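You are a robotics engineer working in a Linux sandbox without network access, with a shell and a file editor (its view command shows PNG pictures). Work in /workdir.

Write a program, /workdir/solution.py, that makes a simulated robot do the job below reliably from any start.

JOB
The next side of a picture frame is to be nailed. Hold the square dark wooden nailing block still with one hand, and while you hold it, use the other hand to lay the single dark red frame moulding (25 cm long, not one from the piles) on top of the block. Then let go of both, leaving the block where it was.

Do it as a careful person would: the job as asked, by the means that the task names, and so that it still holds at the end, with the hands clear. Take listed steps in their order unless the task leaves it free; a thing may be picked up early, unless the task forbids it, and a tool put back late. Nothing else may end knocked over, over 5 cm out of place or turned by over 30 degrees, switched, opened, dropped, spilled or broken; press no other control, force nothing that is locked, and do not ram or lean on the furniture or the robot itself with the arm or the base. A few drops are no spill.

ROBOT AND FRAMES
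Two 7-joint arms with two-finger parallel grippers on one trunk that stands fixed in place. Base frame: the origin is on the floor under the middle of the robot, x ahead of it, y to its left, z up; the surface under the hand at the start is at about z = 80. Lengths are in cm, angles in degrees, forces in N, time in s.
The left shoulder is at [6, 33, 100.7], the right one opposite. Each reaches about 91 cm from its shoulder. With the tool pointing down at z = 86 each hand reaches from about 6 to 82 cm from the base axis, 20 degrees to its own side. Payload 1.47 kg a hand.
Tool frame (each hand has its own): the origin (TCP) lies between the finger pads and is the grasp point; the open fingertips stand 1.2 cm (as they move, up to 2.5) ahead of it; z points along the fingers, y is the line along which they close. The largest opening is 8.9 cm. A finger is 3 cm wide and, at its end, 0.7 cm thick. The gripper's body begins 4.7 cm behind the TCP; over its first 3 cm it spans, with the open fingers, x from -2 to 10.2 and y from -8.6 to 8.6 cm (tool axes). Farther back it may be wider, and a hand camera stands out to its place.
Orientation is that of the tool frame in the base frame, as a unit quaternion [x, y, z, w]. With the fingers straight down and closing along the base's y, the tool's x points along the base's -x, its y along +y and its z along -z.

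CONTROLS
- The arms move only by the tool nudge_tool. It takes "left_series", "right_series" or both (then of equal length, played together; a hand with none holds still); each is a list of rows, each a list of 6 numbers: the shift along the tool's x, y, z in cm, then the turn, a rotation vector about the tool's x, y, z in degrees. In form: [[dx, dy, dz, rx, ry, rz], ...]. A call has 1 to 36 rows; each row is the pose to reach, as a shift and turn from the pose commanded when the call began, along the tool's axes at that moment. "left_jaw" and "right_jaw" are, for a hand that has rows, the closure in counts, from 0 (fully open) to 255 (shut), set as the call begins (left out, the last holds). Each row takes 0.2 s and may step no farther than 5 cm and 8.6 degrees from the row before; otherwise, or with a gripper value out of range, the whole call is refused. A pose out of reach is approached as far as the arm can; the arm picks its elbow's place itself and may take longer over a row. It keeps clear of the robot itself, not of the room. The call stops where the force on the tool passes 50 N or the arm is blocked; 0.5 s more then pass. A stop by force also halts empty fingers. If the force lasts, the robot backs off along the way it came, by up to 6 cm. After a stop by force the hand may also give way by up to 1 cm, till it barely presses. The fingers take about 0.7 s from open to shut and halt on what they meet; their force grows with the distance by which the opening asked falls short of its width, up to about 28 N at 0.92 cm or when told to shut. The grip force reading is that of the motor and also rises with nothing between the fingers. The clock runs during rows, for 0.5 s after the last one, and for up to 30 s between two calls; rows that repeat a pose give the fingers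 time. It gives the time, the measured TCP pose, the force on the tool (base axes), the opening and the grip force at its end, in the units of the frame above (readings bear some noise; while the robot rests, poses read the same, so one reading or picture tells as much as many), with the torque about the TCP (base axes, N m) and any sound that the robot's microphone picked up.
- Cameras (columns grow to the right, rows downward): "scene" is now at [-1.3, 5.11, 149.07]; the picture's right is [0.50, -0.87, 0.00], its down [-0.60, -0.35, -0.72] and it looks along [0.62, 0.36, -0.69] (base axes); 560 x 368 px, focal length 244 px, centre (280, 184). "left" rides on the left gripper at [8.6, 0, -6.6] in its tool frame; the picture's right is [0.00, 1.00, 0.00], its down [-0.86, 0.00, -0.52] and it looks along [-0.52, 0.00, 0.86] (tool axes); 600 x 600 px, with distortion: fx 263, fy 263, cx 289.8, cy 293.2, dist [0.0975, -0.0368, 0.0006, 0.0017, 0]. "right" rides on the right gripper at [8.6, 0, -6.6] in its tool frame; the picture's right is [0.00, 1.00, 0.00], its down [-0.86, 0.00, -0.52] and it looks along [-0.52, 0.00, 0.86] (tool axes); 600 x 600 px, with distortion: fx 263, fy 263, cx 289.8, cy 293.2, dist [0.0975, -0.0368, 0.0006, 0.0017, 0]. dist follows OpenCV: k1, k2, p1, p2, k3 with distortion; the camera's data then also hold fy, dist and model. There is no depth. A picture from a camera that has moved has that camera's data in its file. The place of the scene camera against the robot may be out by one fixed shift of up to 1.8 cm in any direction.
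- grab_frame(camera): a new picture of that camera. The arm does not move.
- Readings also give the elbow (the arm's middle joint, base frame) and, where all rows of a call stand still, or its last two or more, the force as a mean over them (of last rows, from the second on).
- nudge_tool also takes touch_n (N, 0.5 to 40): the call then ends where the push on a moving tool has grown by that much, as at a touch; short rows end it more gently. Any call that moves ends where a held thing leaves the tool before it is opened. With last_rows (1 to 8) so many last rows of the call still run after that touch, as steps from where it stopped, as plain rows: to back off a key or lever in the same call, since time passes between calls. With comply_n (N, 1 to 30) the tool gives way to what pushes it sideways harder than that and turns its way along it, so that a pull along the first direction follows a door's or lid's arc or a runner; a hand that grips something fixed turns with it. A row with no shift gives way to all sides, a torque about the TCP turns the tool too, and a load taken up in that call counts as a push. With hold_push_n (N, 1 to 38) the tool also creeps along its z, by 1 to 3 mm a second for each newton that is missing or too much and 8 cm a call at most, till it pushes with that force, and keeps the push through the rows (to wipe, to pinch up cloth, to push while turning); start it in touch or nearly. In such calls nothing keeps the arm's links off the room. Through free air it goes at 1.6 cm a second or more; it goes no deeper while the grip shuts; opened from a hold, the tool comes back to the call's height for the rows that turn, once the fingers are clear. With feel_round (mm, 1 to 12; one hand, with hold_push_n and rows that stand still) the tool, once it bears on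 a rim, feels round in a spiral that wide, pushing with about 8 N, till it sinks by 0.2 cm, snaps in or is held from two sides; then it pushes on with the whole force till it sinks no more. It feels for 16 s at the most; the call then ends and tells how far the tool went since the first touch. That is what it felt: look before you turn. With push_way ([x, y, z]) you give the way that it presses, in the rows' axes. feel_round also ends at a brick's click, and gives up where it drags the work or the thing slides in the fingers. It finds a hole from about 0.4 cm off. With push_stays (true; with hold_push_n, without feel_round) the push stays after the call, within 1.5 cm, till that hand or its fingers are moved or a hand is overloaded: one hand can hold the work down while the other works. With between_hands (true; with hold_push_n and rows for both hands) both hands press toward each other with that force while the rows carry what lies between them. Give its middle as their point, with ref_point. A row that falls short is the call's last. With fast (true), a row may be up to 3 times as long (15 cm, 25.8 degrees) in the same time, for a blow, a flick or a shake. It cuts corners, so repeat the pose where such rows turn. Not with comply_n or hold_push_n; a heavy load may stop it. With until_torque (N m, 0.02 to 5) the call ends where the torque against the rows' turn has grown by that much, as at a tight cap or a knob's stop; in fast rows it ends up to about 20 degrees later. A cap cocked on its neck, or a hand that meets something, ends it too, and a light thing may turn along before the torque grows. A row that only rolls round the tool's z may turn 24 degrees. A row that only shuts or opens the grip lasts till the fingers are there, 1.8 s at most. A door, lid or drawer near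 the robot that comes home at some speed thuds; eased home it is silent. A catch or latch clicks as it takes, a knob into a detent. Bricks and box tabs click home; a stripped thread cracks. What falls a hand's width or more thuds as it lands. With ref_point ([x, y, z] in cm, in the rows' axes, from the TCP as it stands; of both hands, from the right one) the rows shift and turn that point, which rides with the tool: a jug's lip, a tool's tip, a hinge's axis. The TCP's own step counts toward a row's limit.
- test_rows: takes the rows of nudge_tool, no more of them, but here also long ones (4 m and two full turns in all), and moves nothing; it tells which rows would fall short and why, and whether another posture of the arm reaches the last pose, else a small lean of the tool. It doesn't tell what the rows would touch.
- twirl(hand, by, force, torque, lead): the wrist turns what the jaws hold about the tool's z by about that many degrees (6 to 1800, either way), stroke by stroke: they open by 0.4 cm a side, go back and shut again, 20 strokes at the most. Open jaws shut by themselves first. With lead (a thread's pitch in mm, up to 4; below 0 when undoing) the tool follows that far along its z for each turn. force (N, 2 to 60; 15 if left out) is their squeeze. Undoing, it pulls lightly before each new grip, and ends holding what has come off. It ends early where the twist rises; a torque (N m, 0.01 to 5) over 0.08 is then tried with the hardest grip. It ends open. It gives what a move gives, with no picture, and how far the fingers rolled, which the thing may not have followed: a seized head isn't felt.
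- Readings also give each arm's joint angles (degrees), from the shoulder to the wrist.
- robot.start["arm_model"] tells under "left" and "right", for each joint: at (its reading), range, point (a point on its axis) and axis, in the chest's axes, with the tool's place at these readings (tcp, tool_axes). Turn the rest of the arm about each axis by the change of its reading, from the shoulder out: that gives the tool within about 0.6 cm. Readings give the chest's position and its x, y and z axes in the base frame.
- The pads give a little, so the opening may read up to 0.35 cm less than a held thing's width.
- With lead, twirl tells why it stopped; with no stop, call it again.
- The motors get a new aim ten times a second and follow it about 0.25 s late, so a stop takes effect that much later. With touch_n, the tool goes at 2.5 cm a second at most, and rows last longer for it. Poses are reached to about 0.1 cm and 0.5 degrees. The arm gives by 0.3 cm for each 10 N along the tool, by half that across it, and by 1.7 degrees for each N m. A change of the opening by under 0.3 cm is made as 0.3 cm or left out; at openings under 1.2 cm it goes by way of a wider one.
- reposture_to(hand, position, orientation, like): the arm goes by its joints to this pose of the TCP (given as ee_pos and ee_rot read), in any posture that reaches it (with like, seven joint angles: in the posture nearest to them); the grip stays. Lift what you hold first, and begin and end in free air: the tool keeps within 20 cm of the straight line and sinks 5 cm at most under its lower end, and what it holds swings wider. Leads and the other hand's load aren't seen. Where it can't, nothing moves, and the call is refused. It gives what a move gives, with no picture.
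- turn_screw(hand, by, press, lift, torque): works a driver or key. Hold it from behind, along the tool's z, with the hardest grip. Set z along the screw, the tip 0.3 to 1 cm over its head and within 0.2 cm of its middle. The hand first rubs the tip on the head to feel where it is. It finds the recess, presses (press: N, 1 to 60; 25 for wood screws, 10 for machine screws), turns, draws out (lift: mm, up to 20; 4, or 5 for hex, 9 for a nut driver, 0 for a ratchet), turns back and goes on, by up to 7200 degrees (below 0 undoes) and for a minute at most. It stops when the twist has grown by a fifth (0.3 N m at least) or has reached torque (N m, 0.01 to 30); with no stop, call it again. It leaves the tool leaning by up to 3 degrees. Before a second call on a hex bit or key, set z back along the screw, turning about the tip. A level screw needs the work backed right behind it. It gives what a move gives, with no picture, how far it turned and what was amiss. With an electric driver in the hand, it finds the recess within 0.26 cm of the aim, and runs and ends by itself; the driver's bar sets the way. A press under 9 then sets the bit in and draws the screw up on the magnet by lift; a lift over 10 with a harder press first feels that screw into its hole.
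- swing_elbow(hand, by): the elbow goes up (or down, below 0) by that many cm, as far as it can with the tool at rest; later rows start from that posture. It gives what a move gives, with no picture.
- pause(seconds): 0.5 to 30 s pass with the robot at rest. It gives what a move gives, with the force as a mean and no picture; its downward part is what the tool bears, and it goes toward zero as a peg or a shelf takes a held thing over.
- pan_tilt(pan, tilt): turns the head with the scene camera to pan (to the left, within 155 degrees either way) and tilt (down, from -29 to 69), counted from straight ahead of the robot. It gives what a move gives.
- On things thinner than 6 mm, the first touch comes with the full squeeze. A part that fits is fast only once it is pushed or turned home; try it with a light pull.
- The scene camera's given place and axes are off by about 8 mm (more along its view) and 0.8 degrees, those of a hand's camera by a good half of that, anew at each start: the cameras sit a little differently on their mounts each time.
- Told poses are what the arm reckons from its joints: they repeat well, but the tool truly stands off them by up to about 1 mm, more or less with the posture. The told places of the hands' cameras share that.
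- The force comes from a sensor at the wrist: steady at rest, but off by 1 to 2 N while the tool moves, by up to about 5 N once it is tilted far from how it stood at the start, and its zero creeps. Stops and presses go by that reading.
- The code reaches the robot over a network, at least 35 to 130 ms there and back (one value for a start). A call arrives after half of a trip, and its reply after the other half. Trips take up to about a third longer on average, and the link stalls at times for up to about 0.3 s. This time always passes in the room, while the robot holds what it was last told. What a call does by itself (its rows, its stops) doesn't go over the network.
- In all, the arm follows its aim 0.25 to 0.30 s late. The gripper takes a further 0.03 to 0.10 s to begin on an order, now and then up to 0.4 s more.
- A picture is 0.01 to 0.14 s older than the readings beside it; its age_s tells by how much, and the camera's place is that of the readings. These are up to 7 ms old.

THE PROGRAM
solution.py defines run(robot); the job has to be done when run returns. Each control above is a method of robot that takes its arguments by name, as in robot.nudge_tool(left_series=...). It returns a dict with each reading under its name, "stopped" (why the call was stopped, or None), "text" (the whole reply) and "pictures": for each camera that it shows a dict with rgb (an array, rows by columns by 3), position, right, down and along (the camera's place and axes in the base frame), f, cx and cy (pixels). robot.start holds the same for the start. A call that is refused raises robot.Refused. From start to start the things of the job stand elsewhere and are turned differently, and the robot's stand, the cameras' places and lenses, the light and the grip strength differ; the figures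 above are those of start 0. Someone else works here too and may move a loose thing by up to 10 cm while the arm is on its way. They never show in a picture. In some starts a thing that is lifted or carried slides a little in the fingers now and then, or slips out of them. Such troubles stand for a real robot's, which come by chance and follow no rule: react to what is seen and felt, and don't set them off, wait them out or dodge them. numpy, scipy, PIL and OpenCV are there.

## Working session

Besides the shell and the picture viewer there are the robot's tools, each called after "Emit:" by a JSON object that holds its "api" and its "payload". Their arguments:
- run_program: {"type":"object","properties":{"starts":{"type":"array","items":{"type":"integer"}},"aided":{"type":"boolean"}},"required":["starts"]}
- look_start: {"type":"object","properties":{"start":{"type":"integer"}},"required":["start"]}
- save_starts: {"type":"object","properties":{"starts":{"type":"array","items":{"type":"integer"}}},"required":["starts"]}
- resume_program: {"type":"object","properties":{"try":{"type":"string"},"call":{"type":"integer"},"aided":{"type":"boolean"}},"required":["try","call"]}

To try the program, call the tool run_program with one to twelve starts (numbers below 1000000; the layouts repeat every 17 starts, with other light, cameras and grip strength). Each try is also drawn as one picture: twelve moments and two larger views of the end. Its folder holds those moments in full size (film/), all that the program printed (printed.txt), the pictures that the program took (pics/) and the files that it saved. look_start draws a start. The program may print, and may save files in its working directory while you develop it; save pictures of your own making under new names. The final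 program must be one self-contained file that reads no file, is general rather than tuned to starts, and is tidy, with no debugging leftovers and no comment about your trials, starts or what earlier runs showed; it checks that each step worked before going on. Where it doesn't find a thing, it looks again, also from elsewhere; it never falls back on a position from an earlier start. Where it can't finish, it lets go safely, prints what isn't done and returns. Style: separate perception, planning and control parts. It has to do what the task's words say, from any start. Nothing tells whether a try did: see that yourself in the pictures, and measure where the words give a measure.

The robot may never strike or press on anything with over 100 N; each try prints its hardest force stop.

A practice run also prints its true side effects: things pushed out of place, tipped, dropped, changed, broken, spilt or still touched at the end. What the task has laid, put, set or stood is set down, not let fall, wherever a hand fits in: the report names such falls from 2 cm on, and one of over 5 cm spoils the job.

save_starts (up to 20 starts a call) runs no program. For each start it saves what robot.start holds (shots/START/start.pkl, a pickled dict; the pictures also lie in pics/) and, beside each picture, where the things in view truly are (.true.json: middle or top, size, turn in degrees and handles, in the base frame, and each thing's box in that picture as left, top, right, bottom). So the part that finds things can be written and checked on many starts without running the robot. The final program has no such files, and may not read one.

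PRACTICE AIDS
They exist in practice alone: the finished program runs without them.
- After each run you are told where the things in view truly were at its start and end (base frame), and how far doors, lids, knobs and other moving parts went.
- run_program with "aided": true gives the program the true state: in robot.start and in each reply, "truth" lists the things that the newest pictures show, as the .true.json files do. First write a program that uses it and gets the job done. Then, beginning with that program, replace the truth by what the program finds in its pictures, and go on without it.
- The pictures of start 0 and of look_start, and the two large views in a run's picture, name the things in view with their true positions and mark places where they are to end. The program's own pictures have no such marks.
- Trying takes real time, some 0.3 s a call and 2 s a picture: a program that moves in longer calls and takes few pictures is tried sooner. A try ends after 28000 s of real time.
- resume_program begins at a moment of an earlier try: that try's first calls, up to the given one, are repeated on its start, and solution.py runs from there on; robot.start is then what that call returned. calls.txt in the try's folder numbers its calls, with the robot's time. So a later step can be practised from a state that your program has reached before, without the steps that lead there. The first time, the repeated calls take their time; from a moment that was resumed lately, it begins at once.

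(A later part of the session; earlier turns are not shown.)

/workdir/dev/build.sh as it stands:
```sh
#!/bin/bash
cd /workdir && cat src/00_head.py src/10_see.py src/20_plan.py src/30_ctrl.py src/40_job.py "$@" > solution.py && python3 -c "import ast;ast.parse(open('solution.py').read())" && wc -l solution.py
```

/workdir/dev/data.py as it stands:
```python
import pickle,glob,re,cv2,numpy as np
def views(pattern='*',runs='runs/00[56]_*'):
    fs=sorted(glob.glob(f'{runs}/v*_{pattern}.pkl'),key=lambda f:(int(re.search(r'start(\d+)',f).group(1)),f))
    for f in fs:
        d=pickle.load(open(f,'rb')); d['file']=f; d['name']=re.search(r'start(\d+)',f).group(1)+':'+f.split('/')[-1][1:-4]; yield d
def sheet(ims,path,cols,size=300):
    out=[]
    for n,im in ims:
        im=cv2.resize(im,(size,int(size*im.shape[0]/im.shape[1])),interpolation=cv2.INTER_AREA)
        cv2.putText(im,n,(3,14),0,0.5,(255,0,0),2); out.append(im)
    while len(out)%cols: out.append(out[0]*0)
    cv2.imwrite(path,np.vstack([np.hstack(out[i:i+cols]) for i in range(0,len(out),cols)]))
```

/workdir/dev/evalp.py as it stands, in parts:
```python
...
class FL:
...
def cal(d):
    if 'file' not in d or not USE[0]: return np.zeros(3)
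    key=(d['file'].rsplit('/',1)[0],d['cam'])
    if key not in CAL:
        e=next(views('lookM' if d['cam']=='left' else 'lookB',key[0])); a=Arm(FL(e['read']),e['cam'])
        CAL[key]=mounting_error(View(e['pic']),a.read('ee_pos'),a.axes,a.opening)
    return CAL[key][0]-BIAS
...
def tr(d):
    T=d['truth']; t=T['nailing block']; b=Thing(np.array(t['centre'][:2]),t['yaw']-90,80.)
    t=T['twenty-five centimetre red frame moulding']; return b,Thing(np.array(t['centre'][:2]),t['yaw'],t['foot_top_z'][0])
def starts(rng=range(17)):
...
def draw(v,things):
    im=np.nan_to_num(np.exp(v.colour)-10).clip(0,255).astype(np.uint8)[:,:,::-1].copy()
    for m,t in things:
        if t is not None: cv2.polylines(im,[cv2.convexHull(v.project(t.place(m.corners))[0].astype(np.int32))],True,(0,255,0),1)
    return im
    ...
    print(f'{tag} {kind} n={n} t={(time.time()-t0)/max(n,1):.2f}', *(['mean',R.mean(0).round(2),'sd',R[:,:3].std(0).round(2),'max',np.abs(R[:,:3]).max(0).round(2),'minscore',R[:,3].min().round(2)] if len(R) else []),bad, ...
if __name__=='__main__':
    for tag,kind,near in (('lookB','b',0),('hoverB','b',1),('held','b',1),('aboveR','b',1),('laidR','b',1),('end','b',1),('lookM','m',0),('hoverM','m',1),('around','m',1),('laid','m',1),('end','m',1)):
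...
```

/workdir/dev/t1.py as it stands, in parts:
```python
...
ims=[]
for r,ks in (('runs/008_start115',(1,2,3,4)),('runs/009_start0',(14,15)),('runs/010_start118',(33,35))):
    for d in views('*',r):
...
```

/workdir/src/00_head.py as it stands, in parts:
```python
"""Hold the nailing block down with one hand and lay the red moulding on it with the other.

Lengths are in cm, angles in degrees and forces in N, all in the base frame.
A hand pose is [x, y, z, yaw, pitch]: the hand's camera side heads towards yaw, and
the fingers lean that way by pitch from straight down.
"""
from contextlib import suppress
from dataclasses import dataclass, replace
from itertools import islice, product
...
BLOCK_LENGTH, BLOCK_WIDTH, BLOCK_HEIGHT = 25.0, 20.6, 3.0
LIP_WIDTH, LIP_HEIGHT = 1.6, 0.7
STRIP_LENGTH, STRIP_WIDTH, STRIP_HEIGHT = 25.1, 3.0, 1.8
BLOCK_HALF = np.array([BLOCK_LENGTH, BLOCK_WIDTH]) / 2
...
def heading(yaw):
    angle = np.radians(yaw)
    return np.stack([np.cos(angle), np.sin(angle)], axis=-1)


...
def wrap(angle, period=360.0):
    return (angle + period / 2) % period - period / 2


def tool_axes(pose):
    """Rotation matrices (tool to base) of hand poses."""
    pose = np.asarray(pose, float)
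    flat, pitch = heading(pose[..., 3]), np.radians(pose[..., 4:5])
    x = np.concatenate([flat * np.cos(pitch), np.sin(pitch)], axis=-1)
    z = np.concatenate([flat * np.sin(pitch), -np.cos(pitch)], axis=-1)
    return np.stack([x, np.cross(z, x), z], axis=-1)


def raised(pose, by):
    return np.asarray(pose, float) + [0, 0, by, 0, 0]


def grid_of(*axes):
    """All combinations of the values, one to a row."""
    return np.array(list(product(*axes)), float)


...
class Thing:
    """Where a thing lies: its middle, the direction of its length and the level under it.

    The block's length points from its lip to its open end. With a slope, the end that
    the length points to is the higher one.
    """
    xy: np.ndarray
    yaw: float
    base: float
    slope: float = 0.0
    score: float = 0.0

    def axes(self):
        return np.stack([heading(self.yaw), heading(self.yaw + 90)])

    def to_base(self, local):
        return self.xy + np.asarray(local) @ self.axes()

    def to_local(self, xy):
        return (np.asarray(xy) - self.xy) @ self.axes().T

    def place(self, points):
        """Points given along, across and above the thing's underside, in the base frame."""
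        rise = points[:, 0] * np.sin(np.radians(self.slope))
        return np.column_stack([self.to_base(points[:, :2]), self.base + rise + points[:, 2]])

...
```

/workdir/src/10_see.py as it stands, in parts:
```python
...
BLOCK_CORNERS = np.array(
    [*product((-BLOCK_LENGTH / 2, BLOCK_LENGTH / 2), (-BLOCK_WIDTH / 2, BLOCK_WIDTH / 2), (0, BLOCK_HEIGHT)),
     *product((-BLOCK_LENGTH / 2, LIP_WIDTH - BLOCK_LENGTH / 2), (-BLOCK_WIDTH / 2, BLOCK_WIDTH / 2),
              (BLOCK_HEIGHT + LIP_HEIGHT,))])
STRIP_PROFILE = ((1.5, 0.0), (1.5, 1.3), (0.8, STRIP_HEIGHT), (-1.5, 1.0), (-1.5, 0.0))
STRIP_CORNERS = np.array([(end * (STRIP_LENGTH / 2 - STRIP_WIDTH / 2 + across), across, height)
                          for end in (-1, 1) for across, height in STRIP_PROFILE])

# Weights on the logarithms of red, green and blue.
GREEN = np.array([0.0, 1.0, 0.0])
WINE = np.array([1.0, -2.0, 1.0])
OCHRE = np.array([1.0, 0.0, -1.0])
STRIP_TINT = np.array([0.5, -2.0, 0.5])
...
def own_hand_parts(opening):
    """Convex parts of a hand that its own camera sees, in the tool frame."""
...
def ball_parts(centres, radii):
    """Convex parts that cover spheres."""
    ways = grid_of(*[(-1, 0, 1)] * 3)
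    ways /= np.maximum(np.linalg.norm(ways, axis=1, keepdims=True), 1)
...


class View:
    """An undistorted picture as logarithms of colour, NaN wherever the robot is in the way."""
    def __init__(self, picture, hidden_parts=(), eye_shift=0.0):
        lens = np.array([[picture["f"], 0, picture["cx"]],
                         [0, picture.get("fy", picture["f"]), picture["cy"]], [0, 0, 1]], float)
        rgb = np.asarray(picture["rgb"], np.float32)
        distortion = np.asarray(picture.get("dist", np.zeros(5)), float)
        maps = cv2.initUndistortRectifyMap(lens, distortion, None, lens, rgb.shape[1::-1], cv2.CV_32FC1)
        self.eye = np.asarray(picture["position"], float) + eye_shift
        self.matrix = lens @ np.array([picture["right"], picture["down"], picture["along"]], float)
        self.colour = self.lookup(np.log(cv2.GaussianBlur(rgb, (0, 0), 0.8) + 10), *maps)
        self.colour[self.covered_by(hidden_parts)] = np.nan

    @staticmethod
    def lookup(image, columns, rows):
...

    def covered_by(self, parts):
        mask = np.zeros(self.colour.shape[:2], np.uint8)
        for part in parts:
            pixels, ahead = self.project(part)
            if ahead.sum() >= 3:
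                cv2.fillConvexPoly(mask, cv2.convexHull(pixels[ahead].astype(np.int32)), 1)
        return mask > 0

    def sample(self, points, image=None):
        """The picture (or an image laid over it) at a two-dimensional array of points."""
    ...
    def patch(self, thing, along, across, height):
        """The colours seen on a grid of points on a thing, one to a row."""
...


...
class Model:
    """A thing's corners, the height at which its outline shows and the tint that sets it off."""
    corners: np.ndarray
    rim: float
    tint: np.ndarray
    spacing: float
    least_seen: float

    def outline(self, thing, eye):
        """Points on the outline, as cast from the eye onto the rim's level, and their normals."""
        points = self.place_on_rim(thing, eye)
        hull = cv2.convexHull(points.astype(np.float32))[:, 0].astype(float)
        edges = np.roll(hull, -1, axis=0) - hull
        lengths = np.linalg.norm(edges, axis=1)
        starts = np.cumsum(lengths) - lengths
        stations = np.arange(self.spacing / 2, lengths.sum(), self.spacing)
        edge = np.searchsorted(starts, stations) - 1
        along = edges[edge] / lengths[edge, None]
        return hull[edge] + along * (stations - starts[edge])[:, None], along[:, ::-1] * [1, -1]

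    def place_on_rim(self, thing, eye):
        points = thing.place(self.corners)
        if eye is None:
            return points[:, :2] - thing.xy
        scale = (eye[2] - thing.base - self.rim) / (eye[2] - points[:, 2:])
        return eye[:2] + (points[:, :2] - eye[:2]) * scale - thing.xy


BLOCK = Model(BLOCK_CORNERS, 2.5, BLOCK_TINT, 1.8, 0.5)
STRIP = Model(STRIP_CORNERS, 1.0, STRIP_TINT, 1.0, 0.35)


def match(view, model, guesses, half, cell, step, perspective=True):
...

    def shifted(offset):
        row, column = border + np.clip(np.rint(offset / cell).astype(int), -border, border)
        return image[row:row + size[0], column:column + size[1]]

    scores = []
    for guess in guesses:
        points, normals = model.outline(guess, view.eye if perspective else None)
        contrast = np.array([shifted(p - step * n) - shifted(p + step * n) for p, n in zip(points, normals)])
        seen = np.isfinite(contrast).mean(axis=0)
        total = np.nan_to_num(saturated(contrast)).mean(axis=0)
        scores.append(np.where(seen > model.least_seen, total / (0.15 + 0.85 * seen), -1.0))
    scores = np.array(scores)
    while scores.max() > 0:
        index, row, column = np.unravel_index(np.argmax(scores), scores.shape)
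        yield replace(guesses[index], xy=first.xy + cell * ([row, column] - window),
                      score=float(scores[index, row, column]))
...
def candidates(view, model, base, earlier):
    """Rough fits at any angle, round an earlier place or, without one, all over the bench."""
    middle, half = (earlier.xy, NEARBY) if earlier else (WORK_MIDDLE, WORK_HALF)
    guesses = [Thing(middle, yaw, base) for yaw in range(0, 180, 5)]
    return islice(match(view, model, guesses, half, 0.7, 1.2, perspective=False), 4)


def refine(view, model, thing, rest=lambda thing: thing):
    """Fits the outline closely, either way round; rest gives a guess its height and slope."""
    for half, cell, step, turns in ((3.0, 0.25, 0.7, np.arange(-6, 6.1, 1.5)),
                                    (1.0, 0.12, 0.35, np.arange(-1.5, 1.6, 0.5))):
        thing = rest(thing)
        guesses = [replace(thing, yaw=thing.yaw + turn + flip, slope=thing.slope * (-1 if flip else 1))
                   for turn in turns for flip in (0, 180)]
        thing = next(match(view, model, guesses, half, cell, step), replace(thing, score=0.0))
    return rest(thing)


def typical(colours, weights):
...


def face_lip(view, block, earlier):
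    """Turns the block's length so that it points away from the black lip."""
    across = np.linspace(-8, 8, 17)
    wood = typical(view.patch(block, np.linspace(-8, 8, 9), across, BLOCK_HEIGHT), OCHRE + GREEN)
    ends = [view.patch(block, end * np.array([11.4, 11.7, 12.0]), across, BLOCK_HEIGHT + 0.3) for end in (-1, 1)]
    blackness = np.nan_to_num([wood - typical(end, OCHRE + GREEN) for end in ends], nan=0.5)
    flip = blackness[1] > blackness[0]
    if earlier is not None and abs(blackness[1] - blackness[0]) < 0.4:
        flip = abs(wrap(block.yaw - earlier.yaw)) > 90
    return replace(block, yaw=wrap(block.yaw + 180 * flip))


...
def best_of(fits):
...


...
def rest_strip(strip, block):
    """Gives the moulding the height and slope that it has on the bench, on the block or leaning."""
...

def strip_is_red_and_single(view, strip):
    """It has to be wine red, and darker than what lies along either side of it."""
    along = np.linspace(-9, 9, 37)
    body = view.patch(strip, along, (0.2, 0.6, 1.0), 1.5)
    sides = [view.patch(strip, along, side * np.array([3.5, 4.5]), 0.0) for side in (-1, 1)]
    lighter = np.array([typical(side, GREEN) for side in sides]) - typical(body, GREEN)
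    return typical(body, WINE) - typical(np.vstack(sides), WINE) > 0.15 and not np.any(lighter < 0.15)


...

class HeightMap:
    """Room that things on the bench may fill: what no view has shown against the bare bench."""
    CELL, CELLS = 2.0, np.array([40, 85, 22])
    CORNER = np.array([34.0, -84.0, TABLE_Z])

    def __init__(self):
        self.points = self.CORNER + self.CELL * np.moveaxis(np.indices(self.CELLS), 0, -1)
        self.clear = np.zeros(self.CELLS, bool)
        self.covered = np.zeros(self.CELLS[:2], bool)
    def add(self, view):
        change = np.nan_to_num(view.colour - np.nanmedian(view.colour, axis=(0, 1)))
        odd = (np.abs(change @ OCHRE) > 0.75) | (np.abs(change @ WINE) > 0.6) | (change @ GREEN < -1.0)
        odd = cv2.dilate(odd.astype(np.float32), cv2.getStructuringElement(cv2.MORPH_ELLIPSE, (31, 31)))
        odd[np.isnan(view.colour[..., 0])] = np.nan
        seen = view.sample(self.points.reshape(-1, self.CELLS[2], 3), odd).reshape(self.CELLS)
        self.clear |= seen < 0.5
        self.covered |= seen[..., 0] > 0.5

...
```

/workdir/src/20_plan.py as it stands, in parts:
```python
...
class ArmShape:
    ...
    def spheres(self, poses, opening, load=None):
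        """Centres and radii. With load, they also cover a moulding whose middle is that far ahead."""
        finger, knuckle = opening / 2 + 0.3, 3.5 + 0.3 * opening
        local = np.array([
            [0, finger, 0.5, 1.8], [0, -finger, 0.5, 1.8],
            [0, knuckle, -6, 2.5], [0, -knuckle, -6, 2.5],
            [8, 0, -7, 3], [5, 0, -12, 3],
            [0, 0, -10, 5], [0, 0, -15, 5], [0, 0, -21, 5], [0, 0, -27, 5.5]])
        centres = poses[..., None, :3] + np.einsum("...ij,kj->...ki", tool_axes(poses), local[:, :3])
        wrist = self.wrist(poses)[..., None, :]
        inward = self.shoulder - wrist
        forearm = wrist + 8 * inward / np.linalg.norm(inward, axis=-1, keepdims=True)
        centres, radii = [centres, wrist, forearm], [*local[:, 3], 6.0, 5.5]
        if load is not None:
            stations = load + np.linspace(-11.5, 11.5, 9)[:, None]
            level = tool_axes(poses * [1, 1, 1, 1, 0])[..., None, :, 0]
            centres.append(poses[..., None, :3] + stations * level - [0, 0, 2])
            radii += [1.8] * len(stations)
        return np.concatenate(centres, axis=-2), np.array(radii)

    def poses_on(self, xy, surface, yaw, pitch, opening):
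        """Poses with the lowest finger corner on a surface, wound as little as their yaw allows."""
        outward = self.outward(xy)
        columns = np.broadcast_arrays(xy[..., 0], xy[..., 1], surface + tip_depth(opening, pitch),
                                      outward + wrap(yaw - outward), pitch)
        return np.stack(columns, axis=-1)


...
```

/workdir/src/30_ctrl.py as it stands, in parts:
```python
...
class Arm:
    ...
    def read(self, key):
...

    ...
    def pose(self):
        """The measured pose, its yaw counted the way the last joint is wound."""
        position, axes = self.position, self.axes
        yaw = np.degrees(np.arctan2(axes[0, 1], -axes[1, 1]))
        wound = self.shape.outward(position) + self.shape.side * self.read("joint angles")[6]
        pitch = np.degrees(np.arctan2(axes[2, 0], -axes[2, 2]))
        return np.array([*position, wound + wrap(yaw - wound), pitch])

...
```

View /workdir/dev/v.png

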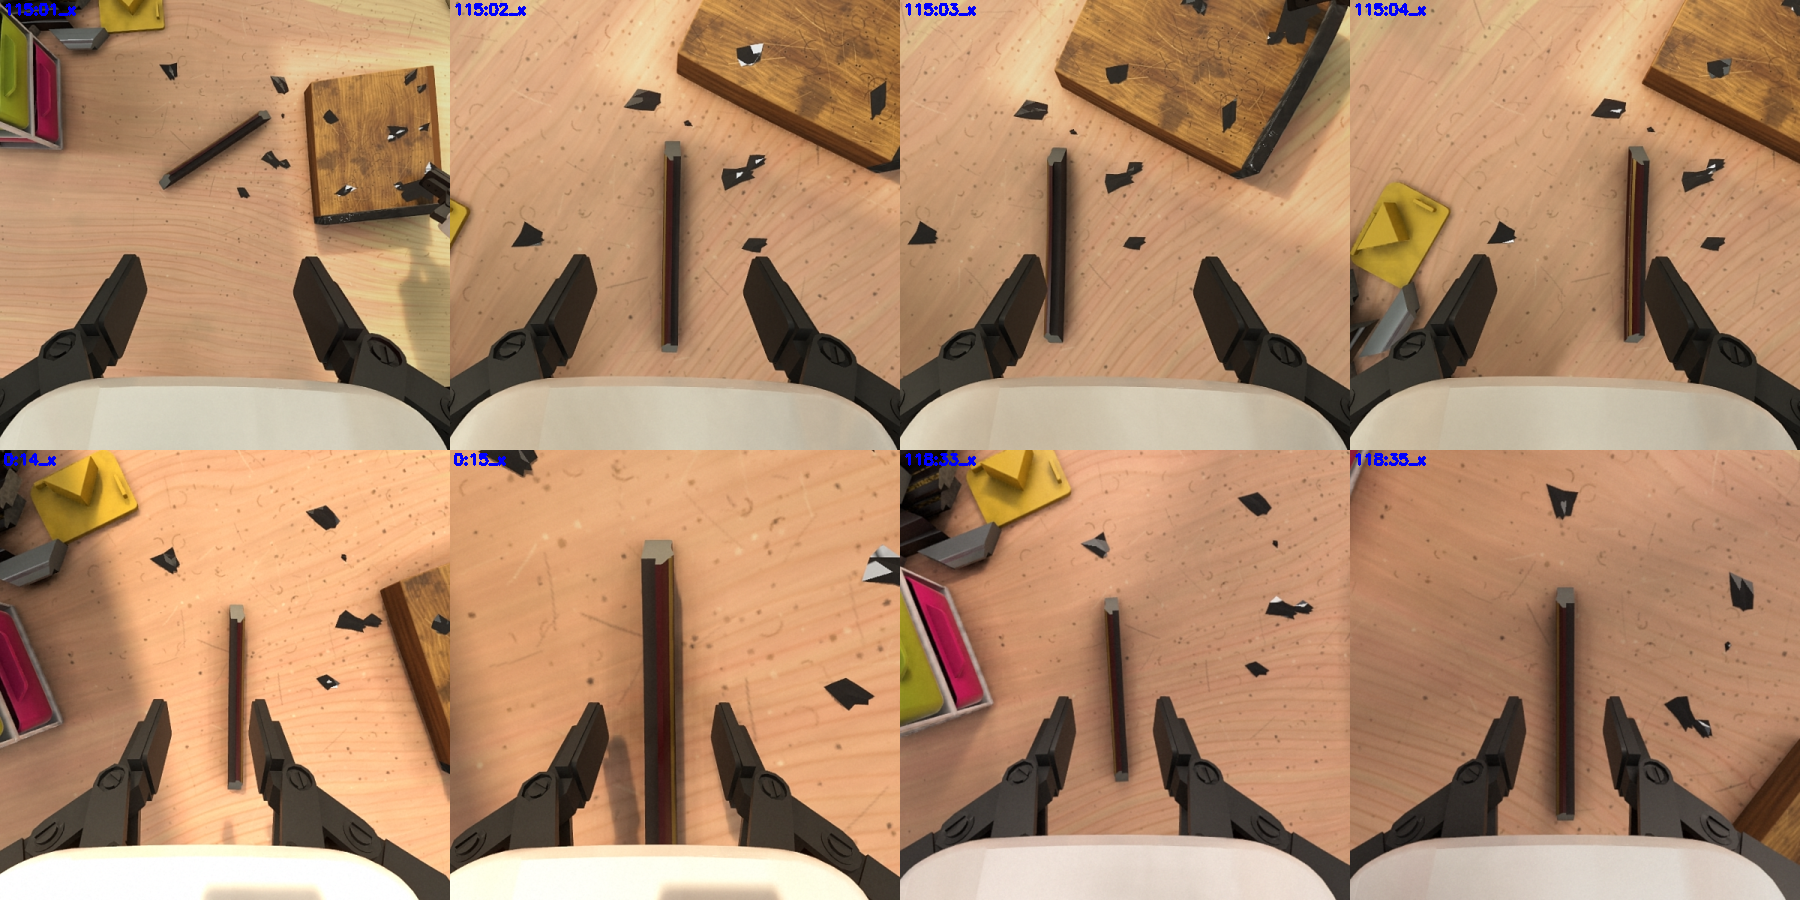

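```bash
cd /workdir; rm -rf src_bak2; cp -r src src_bak2; python3 - <<'E'
import re
p='src/00_head.py'; s=open(p).read()
s=s.replace('''A hand pose is [x, y, z, yaw, pitch]: the hand's camera side heads towards yaw, and
the fingers lean that way by pitch from straight down.
"""
from contextlib import suppress
''','''A hand pose is [x, y, z, yaw, pitch, lean]: the hand's camera side heads towards yaw, the
fingers point that way by pitch from straight down, and the hand leans to its left by lean.
"""
from contextlib import suppress
from copy import copy
''')
s=s.replace('''    flat, pitch = heading(pose[..., 3]), np.radians(pose[..., 4:5])
    x = np.concatenate([flat * np.cos(pitch), np.sin(pitch)], axis=-1)
    z = np.concatenate([flat * np.sin(pitch), -np.cos(pitch)], axis=-1)
    return np.stack([x, np.cross(z, x), z], axis=-1)


def raised(pose, by):
    return np.asarray(pose, float) + [0, 0, by, 0, 0]
''','''    yaw, pitch, lean = np.radians(np.split(pose[..., 3:], 3, axis=-1))
    ahead = np.concatenate([np.cos(yaw), np.sin(yaw), np.zeros_like(yaw)], axis=-1)
    up = np.concatenate([-np.sin(yaw) * np.sin(lean), np.cos(yaw) * np.sin(lean), np.cos(lean)], axis=-1)
    x = ahead * np.cos(pitch) + up * np.sin(pitch)
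    z = ahead * np.sin(pitch) - up * np.cos(pitch)
    return np.stack([x, np.cross(z, x), z], axis=-1)


def shifted(pose, by):
    return np.asarray(pose, float) + [*by, 0, 0, 0]


def raised(pose, by):
    return shifted(pose, (0, 0, by))
''')
s=s.replace('''    the length points to is the higher one.
    """
    xy: np.ndarray
    yaw: float
    base: float
    slope: float = 0.0
''','''    the length points to is the higher one. A moulding on edge has its back to the left.
    """
    xy: np.ndarray
    yaw: float
    base: float
    slope: float = 0.0
    on_edge: bool = False
''')
s=s.replace('''    def place(self, points):''','''    def turned_round(self):
        return replace(self, yaw=wrap(self.yaw + 180), slope=-self.slope)

    def place(self, points):''')
open(p,'w').write(s)

p='src/10_see.py'; s=open(p).read()
s=s.replace('''                          for end in (-1, 1) for across, height in STRIP_PROFILE])
''','''                          for end in (-1, 1) for across, height in STRIP_PROFILE])
EDGE_CORNERS = STRIP_CORNERS[:, [0, 2, 1]] * [1, -1, -1] + [0, STRIP_HEIGHT / 2, STRIP_WIDTH / 2]
''')
s=s.replace('''        self.colour[self.covered_by(hidden_parts)] = np.nan

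''','''        self.colour = self.without(hidden_parts).colour
        self.bench = np.nanmedian(self.colour[::4, ::4], axis=(0, 1))

''')
s=s.replace('''    def covered_by(self, parts):
        mask''','''    def without(self, parts):
        """The view with all that convex parts cover blanked out."""
        mask''')
s=s.replace('''        return mask > 0

''','''        view = copy(self)
        view.colour = np.where(mask[..., None], np.float32(np.nan), self.colour)
        return view

    def is_vivid(self, colours):
        """Which colours have a hue far from the bench's."""
        change = np.nan_to_num(colours - self.bench)
        return (np.abs(change @ OCHRE) > 0.75) | (np.abs(change @ WINE) > 0.6)

''')
s=s.replace('''    least_seen: float

''','''    least_seen: float
    on_edge: bool = False

''')
s=s.replace('''STRIP = Model(STRIP_CORNERS, 1.0, STRIP_TINT, 1.0, 0.35)
''','''STRIP = Model(STRIP_CORNERS, 1.0, STRIP_TINT, 1.0, 0.35)
STRIP_ON_EDGE = Model(EDGE_CORNERS, 1.5, STRIP_TINT, 1.0, 0.35, on_edge=True)
''')
s=s.replace('''    def shifted(offset):''','''    def at(offset):''').replace("shifted(p - step * n) - shifted(p + step * n)","at(p - step * n) - at(p + step * n)")
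s=s.replace("guesses = [Thing(middle, yaw, base) for","guesses = [Thing(middle, yaw, base, on_edge=model.on_edge) for")
s=s.replace('''        guesses = [replace(thing, yaw=thing.yaw + turn + flip, slope=thing.slope * (-1 if flip else 1))
                   for turn in turns for flip in (0, 180)]
''','''        guesses = [replace(way, yaw=way.yaw + turn) for turn in turns for way in (thing, thing.turned_round())]
''')
s=s.replace("    return replace(block, yaw=wrap(block.yaw + 180 * flip))","    return block.turned_round() if flip else block")
a=s.index('def strip_is_red_and_single'); b=s.index('class HeightMap')
s=s[:a]+'''def dark_parts(block, eye):
    """The block's lip and the sides that it shows to the eye."""
    parts = [grid_of((-BLOCK_HALF[0] - 0.3, LIP_WIDTH - BLOCK_HALF[0] + 0.3), (-BLOCK_HALF[1], BLOCK_HALF[1]),
                     (BLOCK_HEIGHT, BLOCK_HEIGHT + LIP_HEIGHT))]
    for axis, side in product((0, 1), (-1, 1)):
        if side * block.to_local(eye[:2])[axis] > BLOCK_HALF[axis]:
            parts.append(BLOCK_CORNERS[side * BLOCK_CORNERS[:, axis] >= BLOCK_HALF[axis]])
    return [block.place(part) for part in parts]


def body_and_sides(view, strip):
    """The colours on the moulding and those along either side of it."""
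    along = np.linspace(-9, 9, 37)
    across, height = ((-0.4, 0.0, 0.4), 2.5) if strip.on_edge else ((0.2, 0.6, 1.0), 1.5)
    sides = [view.patch(strip, along, side * np.array([3.5, 4.5, 5.5]), 0.0) for side in (-1, 1)]
    return view.patch(strip, along, across, height), sides


def is_single_bar(view, strip):
    """It has to be dark and dull, with plain and lighter ground along either side of it."""
    body, sides = body_and_sides(view, strip)
    lighter = np.array([typical(side, GREEN) for side in sides]) - typical(body, GREEN)
    beside = np.vstack(sides)
    return (typical(body, WINE) < 1.2 and not np.any(lighter < 0.3)
            and view.is_vivid(beside).sum() < len(beside) / 4)


def is_red(view, strip):
    body, sides = body_and_sides(view, strip)
    return typical(body, WINE) > max(typical(np.vstack(sides), WINE), 0.0) + 0.15


def face_back(view, strip):
    """Turns a moulding on edge so that its black back is on the left and its red face on the right."""
    halves = [view.patch(strip, np.linspace(-8, 8, 33), side * np.array([0.2, 0.35, 0.5]), 2.7) for side in (1, -1)]
    left, right = (typical(half, OCHRE) for half in halves)
    return strip.turned_round() if left > right else strip


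def find_strip(view, block, earlier=None, tumbled=False):
    """The moulding, or None; with an earlier sight of it, only near there.

    Once it has tumbled, it may stand on edge or show its black back.
    """
    view = view.without(dark_parts(block, view.eye))
    base = earlier.base if earlier else block.base + 1.0
    fits = [refine(view, model, rough, lambda strip: rest_strip(strip, block))
            for model in ((STRIP, STRIP_ON_EDGE) if tumbled else (STRIP,))
            for rough in candidates(view, model, base, earlier)]
    best = best_of(fit for fit in fits
                   if fit.score > 0.5 and is_single_bar(view, fit) and (tumbled or is_red(view, fit)))
    return face_back(view, best) if best and best.on_edge else best


'''+s[b:]
s=s.replace('''        change = np.nan_to_num(view.colour - np.nanmedian(view.colour, axis=(0, 1)))
        odd = (np.abs(change @ OCHRE) > 0.75) | (np.abs(change @ WINE) > 0.6) | (change @ GREEN < -1.0)
''','''        odd = view.is_vivid(view.colour) | ((view.bench - view.colour) @ GREEN > 1.0)
''')
open(p,'w').write(s)

p='src/20_plan.py'; s=open(p).read()
s=s.replace("level = tool_axes(poses * [1, 1, 1, 1, 0])[..., None, :, 0]","level = tool_axes(poses * [1, 1, 1, 1, 0, 0])[..., None, :, 0]")
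s=s.replace("outward + wrap(yaw - outward), pitch)","outward + wrap(yaw - outward), pitch, 0.0)")
open(p,'w').write(s)
p='src/30_ctrl.py'; s=open(p).read()
s=s.replace("return np.array([*position, wound + wrap(yaw - wound), pitch])","return np.array([*position, wound + wrap(yaw - wound), pitch, np.degrees(np.arcsin(axes[2, 1]))])")
open(p,'w').write(s)
E
cat > dev/ev2.py <<'E'
import sys; sys.path.insert(0,'dev')
from evalp import *
from multiprocessing import Pool
MN='twenty-five centimetre red frame moulding'
def mk(d):
    l=FL(d['read']); a=Arm(l,d['cam']); o=Arm(l,'left' if d['cam']=='right' else 'right')
    parts=[a.read('ee_pos')+p@a.axes.T for p in own_hand_parts(a.opening)]+ball_parts(*o.spheres())
    try: c=cal(d)
    except StopIteration: c=np.zeros(3)
    return View(d['pic'],parts,a.axes@c)
def one(a):
    f,mode=a
    d=pickle.load(open(f,'rb')); d['file']=f
    if MN not in d['truth'] or 'nailing block' not in d['truth']: return None
    v=mk(d); b,m=tr(d); tilt=d['truth'][MN]['tilt']; t0=time.time()
    e=replace(m,xy=m.xy+[3,-2])
    r=find_strip(v,b,e if mode else None,mode==2); dt=time.time()-t0
    n=f[5:].replace('_start',':').replace('.pkl','')
    if r is None: return n,'none',dt
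    err=np.linalg.norm(r.xy-m.xy); ey=wrap(r.yaw-m.yaw,180)
    if err>1.5 or abs(ey)>4: return n,f'off {(r.xy-m.xy).round(1)} {ey:.0f} s={r.score:.2f}',dt
    if r.on_edge!=(abs(tilt-90)<30): return n,f'edge? {r.on_edge} z={d["read"][d["cam"]+"_ee_pos"][2]:.0f}',dt
    if r.on_edge and abs(wrap(r.yaw-m.yaw))>90: return n,f'side z={d["read"][d["cam"]+"_ee_pos"][2]:.0f}',dt
    return n,None,dt
def go(tag,fs,mode):
    R=[r for r in P.map(one,[(f,mode) for f in sorted(fs)]) if r]
    print(tag,'mode',mode,'n',len(R),'t %.2f'%np.mean([r[2] for r in R]),[r[:2] for r in R if r[1]],flush=True)
if __name__=='__main__':
    P=Pool(4)
    for tag,modes in (('lookM',(0,1,2)),('hoverM',(1,2)),('around',(1,2)),('laid',(1,2)),('end',(1,2))):
        for mode in modes: go(tag,glob.glob(f'runs/00[56]_*/v*_{tag}.pkl'),mode)
    for r in ('008_start115','009_start0','010_start118'): go(r,glob.glob(f'runs/{r}/v*.pkl'),2)
E
nproc; OMP_NUM_THREADS=1 python3 dev/ev2.py
```

```text
2
lookM mode 0 n 17 t 0.84 []
lookM mode 1 n 17 t 0.46 []
lookM mode 2 n 17 t 0.95 []
hoverM mode 1 n 19 t 0.52 []
hoverM mode 2 n 19 t 0.95 [('005:0/v07_hoverM', 'edge? True z=93'), ('005:0/v11_hoverM', 'edge? True z=93'), ('006:10/v07_hoverM', 'edge? True z=93'), ('006:10/v11_hoverM', 'edge? True z=93')]
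around mode 1 n 19 t 0.53 [('006:4/v08_around', 'off [ 0.7 -1.6] 9 s=0.52')]
around mode 2 n 19 t 1.04 [('005:0/v08_around', 'edge? True z=83'), ('005:0/v12_around', 'edge? True z=83'), ('006:10/v12_around', 'edge? True z=83'), ('006:4/v08_around', 'off [ 0.4 -1.7] 12 s=0.56')]
laid mode 1 n 14 t 0.54 [('005:15/v13_laid', 'off [-1.8  1.3] 0 s=0.72'), ('006:10/v17_laid', 'off [-1.2  1.2] 0 s=0.77')]
laid mode 2 n 14 t 1.01 [('005:15/v13_laid', 'edge? True z=96'), ('006:1/v13_laid', 'edge? True z=96'), ('006:10/v17_laid', 'off [-1.2  1.2] 0 s=0.77'), ('006:12/v13_laid', 'edge? True z=96'), ('006:2/v13_laid', 'edge? True z=96'), ('006:3/v13_laid', 'edge? True z=96'), ('006:5/v13_laid', 'edge? True z=96'), ('006:6/v13_laid', 'edge? True z=96'), ('006:7/v18_laid', 'edge? True z=96'), ('006:8/v15_laid', 'edge? True z=96'), ('006:9/v13_laid', 'edge? True z=96')]
end mode 1 n 14 t 0.49 []
end mode 2 n 14 t 0.97 [('005:15/v15_end', 'edge? True z=109'), ('006:1/v15_end', 'edge? True z=109'), ('006:10/v19_end', 'off [-1.8  0.4] -0 s=0.77'), ('006:12/v15_end', 'edge? True z=109'), ('006:2/v15_end', 'edge? True z=109'), ('006:3/v15_end', 'edge? True z=109'), ('006:5/v15_end', 'edge? True z=109'), ('006:6/v15_end', 'edge? True z=109'), ('006:7/v20_end', 'edge? True z=109'), ('006:8/v17_end', 'edge? True z=109'), ('006:9/v15_end', 'edge? True z=109')]
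008_start115 mode 2 n 18 t 1.08 [('008:115/v02_x', 'off [-1.2  1.1] -2 s=0.82'), ('008:115/v07_x', 'off [-1.1  1.4] -0 s=0.83'), ('008:115/v12_x', 'off [-1.   1.5] -0 s=0.84'), ('008:115/v17_x', 'off [-1.2  1.5] -1 s=0.85')]
009_start0 mode 2 n 30 t 1.04 [('009:0/v03_x', 'edge? True z=83'), ('009:0/v10_x', 'edge? True z=93'), ('009:0/v16_x', 'off [-2.  -0.1] 0 s=0.82'), ('009:0/v17_x', 'off [-1.7  0.4] -0 s=0.80'), ('009:0/v18_x', 'off [-1.7  1.4] -0 s=0.87'), ('009:0/v20_x', 'off [-2.  -0.1] 0 s=0.82'), ('009:0/v21_x', 'off [-1.7  0.4] -0 s=0.80'), ('009:0/v22_x', 'off [-1.8  1.5] -1 s=0.87'), ('009:0/v25_x', 'off [-1.2  1.1] 0 s=0.81'), ('009:0/v28_x', 'off [-1.9 -0.1] 0 s=0.82'), ('009:0/v29_x', 'off [-1.7  0.5] 0 s=0.80')]
010_start118 mode 2 n 49 t 1.05 [('010:118/v34_x', 'off [-1.6  0.5] -0 s=0.82'), ('010:118/v35_x', 'off [-1.9 -0.4] 0 s=0.86'), ('010:118/v37_x', 'off [-2.1 -0.8] 0 s=0.78'), ('010:118/v38_x', 'off [-1.5 -0.6] 0 s=0.78'), ('010:118/v41_x', 'off [-1.9  0.8] -0 s=0.86'), ('010:118/v43_x', 'off [-1.6 -0. ] -1 s=0.77'), ('010:118/v44_x', 'off [-1.5 -0.4] 1 s=0.81'), ('010:118/v45_x', 'off [-1.9  0.8] 0 s=0.87'), ('010:118/v46_x', 'off [-1.5  0.5] 0 s=0.82'), ('010:118/v47_x', 'off [-1.6  0.8] 0 s=0.78'), ('010:118/v49_x', 'off [-1.9  0.9] -0 s=0.87')]
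```

```bash
cd /workdir; cat > dev/t2.py <<'E'
import sys; sys.path.insert(0,'dev')
from ev2 import *
ims=[]
for f in sys.argv[2:]:
    d=pickle.load(open(f,'rb')); d['file']=f; v=mk(d); b,m=tr(d)
    r=find_strip(v,b,replace(m,xy=m.xy+[3,-2]),sys.argv[1]=='2')
    ims.append((f[5:],draw(v.without(dark_parts(b,v.eye)),[(STRIP_ON_EDGE if r and r.on_edge else STRIP,r)])))
sheet(ims,'dev/v.png',min(len(ims),4),450)
E
python3 dev/t2.py 1 runs/006_start4/v08_around.pkl runs/005_start15/v13_laid.pkl runs/006_start10/v17_laid.pkl runs/006_start10/v07_hoverM.pkl
```

```text
(no output)
```

View /workdir/dev/v.png

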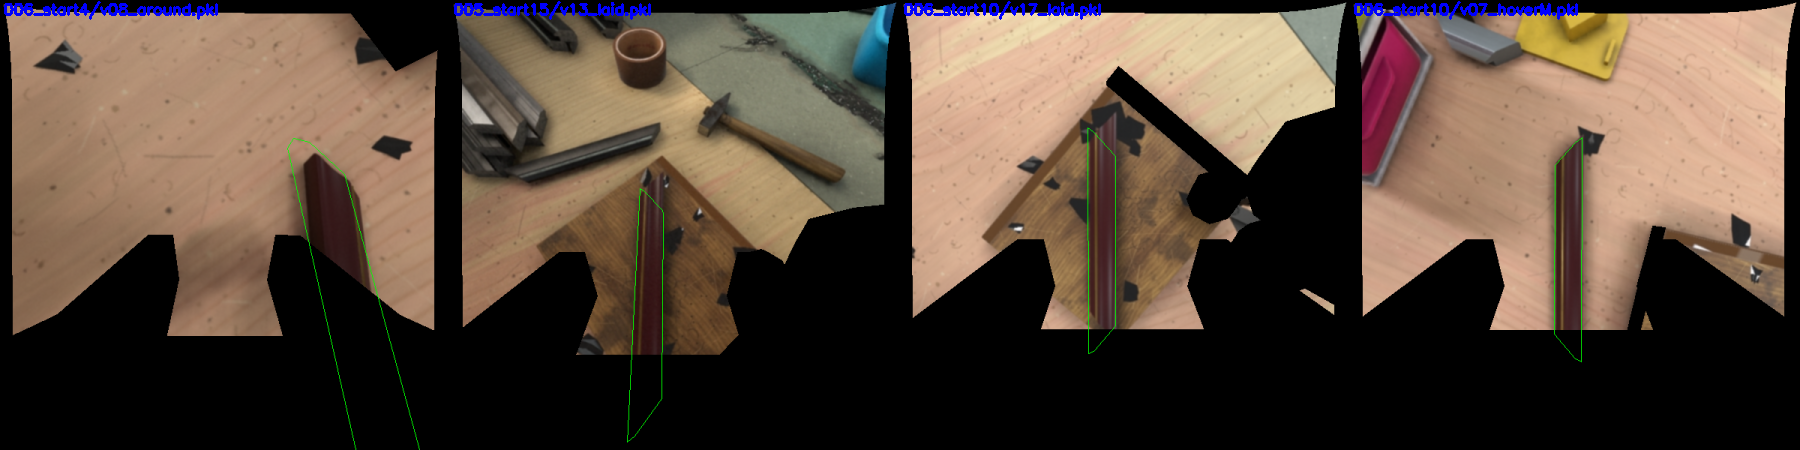

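```bash
cd /workdir; cat runs/009_start0/printed.txt runs/010_start118/printed.txt | cut -c1-900; grep -h "send left 4 0 " runs/007_*/log.txt | cut -c1-120 | head; python3 - <<'E'
import sys; sys.path.insert(0,'dev')
from data import *
for r in ('runs/007_start116','runs/007_start118'):
  for d in views('*',r): print(d['name'],d['cam'],np.round(d['read'][d['cam']+'_ee_pos']),np.round(d['read'][d['cam']+'_joint angles']))
s=pickle.load(open('shots/0/start.pkl','rb')); print(s['arm_model']['left']['range'],s['arm_model']['right']['range'])
E
```

```text
ok0 ok0 SLIP0(3.01,28.0,0.0) ok0 SLIP0(3.01,28.1,0.0) SLIP90(3.01,27.9,0.0) ok90 ok90 ok90 ok90 SLIP90(1.79,27.9,0.0) SLIP90(1.79,28.0,0.0) ok90 SLIP90(1.79,28.2,0.0)
SLIP0(3.0,16.3,2.48) SLIP0(3.0,16.8,2.52) ok0 ok0 SLIP0(3.0,16.9,2.48) SLIP0(3.0,16.4,2.48) SLIP0(3.0,16.3,2.48) ok0 ok0 SLIP0(3.0,16.3,2.56) ok0 ok0 SLIP0(3.0,16.3,2.48) SLIP0(3.0,16.5,2.48) SLIP0(3.0,16.7,2.48) SLIP90(3.0,16.5,2.56) ok90 SLIP90(1.8,16.9,1.32) SLIP90(1.8,16.2,1.12) ok90 SLIP90(1.8,16.9,1.32) ok90 SLIP90(1.8,16.6,1.12) ok90
   send left 4 0 {} -> None [ 64.93  24.42  83.06 -56.88  30.04] w 2.99 F [0.1, -0.3, -0.1] [-4.8, -1.6, 12.0]
   send left 4 0 {} -> None [ 64.94  25.07  83.12 -55.49  29.81] w 2.99 F [0.4, -0.3, 0.1] [-4.2, -1.4, 11.7]
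   send left 4 0 {} -> None [ 59.25  33.59  83.19 -37.01  39.77] w 3.0 F [-0.6, -0.1, -0.6] [-2.4, -1.9, 12.7]
   send left 4 0 {} -> None [62.96 34.13 83.07 -2.   50.05] w 3.0 F [-0.3, -0.8, 1.1] [-2.4, -3.7, 11.8]
   send left 4 0 {} -> None [62.51 31.71 82.97 -3.17 50.06] w 3.0 F [0.0, -0.7, 0.5] [-2.0, -3.3, 11.8]
116:01_survey right [ 48. -26. 109.] [ -1. -33.  11. 138.   2.  45.   8.]
116:02_survey left [ 48.  26. 109.] [ -2. -33.  11. 138.   2.  45.   8.]
116:03_survey right [ 52. -26. 109.] [ -3. -25.  12. 132.   1.  43.   8.]
116:04_survey left [ 48.  26. 109.] [ -2. -33.  11. 138.   2.  45.   8.]
116:05_survey right [ 39.   8. 109.] [ -7.  -7.  65. 108. -22.  61.  67.]
116:06_holdblock left [ 43.  23. 109.] [  1. -42.  15. 142.   3.  49.  13.]
116:07_searchstrip left [ 44.  42. 109.] [ -3. -40. -10. 142.  -0.  49. -13.]
116:08_hover left [58. 42. 93.] [ 24.   5. -42. 124.  44.  42. -85.]
116:09_straddle left [58. 42. 83.] [  18.   19.  -35.  126.   66.   37. -105.]
116:10_searchstrip left [ 44.  42. 109.] [ -3. -40. -11. 141.  -1.  49. -13.]
116:11_hover left [59. 34. 93.] [ 47.   2. -54. 131.  63.  32. -94.]
116:12_straddle left [59. 34. 83.] [  41.   22.  -49.  130.   92.   39. -117.]
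116:13_searchstrip left [ 44.  13. 109.] [  2. -34.  26. 135.   1.  50.  27.]
116:14_finish left [ 43.  13. 109.] [  3. -35.  26. 136.   1.  50.  28.]
116:15_searchstrip left [ 43.  13. 109.] [  3. -35.  26. 136.   1.  50.  28.]
118:01_survey right [ 48. -26. 109.] [ 25. -33. -10. 137. -18.  47.  23.]
118:02_survey left [ 48.  26. 109.] [ -3. -33.  12. 138.   3.  45.   7.]
118:03_survey right [ 48. -26. 109.] [ 25. -33. -10. 137. -18.  47.  23.]
118:04_survey left [ 48.  26. 109.] [ -3. -33.  12. 138.   3.  45.   7.]
118:05_survey right [ 38.  -8. 109.] [ 30. -32.  15. 134. -16.  55.  50.]
118:06_holdblock left [ 42.   6. 109.] [ -2. -31.  39. 129.   2.  51.  36.]
118:07_searchstrip left [ 49.  34. 109.] [ -3. -32.   1. 138.   2.  44.  -4.]
118:08_hover left [63. 34. 93.] [-61.  26.  76. 134.  58. -28. -68.]
118:09_straddle left [63. 34. 83.] [-53.  49.  65. 135.  37. -46. -64.]
118:10_searchstrip left [ 48.  29. 109.] [-160.   34.  169.  138.  -15.   47.   17.]
118:11_hover left [63. 32. 93.] [-144.  -12.  136.  139.  -39.  -23.   36.]
118:12_straddle left [63. 32. 83.] [-145.  -34.  137.  138.  -29.  -42.   37.]
118:13_searchstrip left [ 46.  21. 109.] [ -82.  -45.   59.  109. -128.  -70.  150.]
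118:14_survey right [ 48. -26. 109.] [ 25. -33. -11. 137. -18.  47.  23.]
118:15_survey left [ 48.  26. 109.] [ -98.  -52.   57.  110. -116.  -80.  135.]
118:16_survey right [ 48. -26. 109.] [ 25. -33. -11. 137. -18.  47.  23.]
118:17_survey left [ 48.  26. 109.] [ -98.  -52.   57.  110. -116.  -80.  135.]
118:18_survey right [ 39.  -8. 109.] [ 30. -32.  14. 134. -16.  55.  51.]
118:19_holdblock left [ 48.  13. 109.] [ -93.  -61.   60.   97. -113.  -84.  157.]
118:20_survey right [ 48. -26. 109.] [ 24. -33. -10. 137. -17.  47.  22.]
118:21_survey left [ 48.  26. 109.] [ -98.  -52.   58.  110. -117.  -78.  136.]
118:22_survey right [ 48. -26. 109.] [ 24. -33. -10. 137. -17.  47.  22.]
118:23_survey left [ 48.  26. 109.] [ -98.  -52.   58.  110. -117.  -78.  136.]
118:24_survey right [ 38.  -8. 109.] [ 30. -32.  15. 134. -16.  56.  50.]
118:25_holdblock left [ 48.  13. 109.] [ -93.  -61.   61.   97. -113.  -84.  157.]
[[-175.0, 175.0], [-116.0, 118.0], [-175.0, 175.0], [-3.0, 181.0], [-175.0, 175.0], [-95.0, 178.0], [-175.0, 175.0]] [[-175.0, 175.0], [-116.0, 118.0], [-175.0, 175.0], [-3.0, 181.0], [-175.0, 175.0], [-95.0, 178.0], [-175.0, 175.0]]
```

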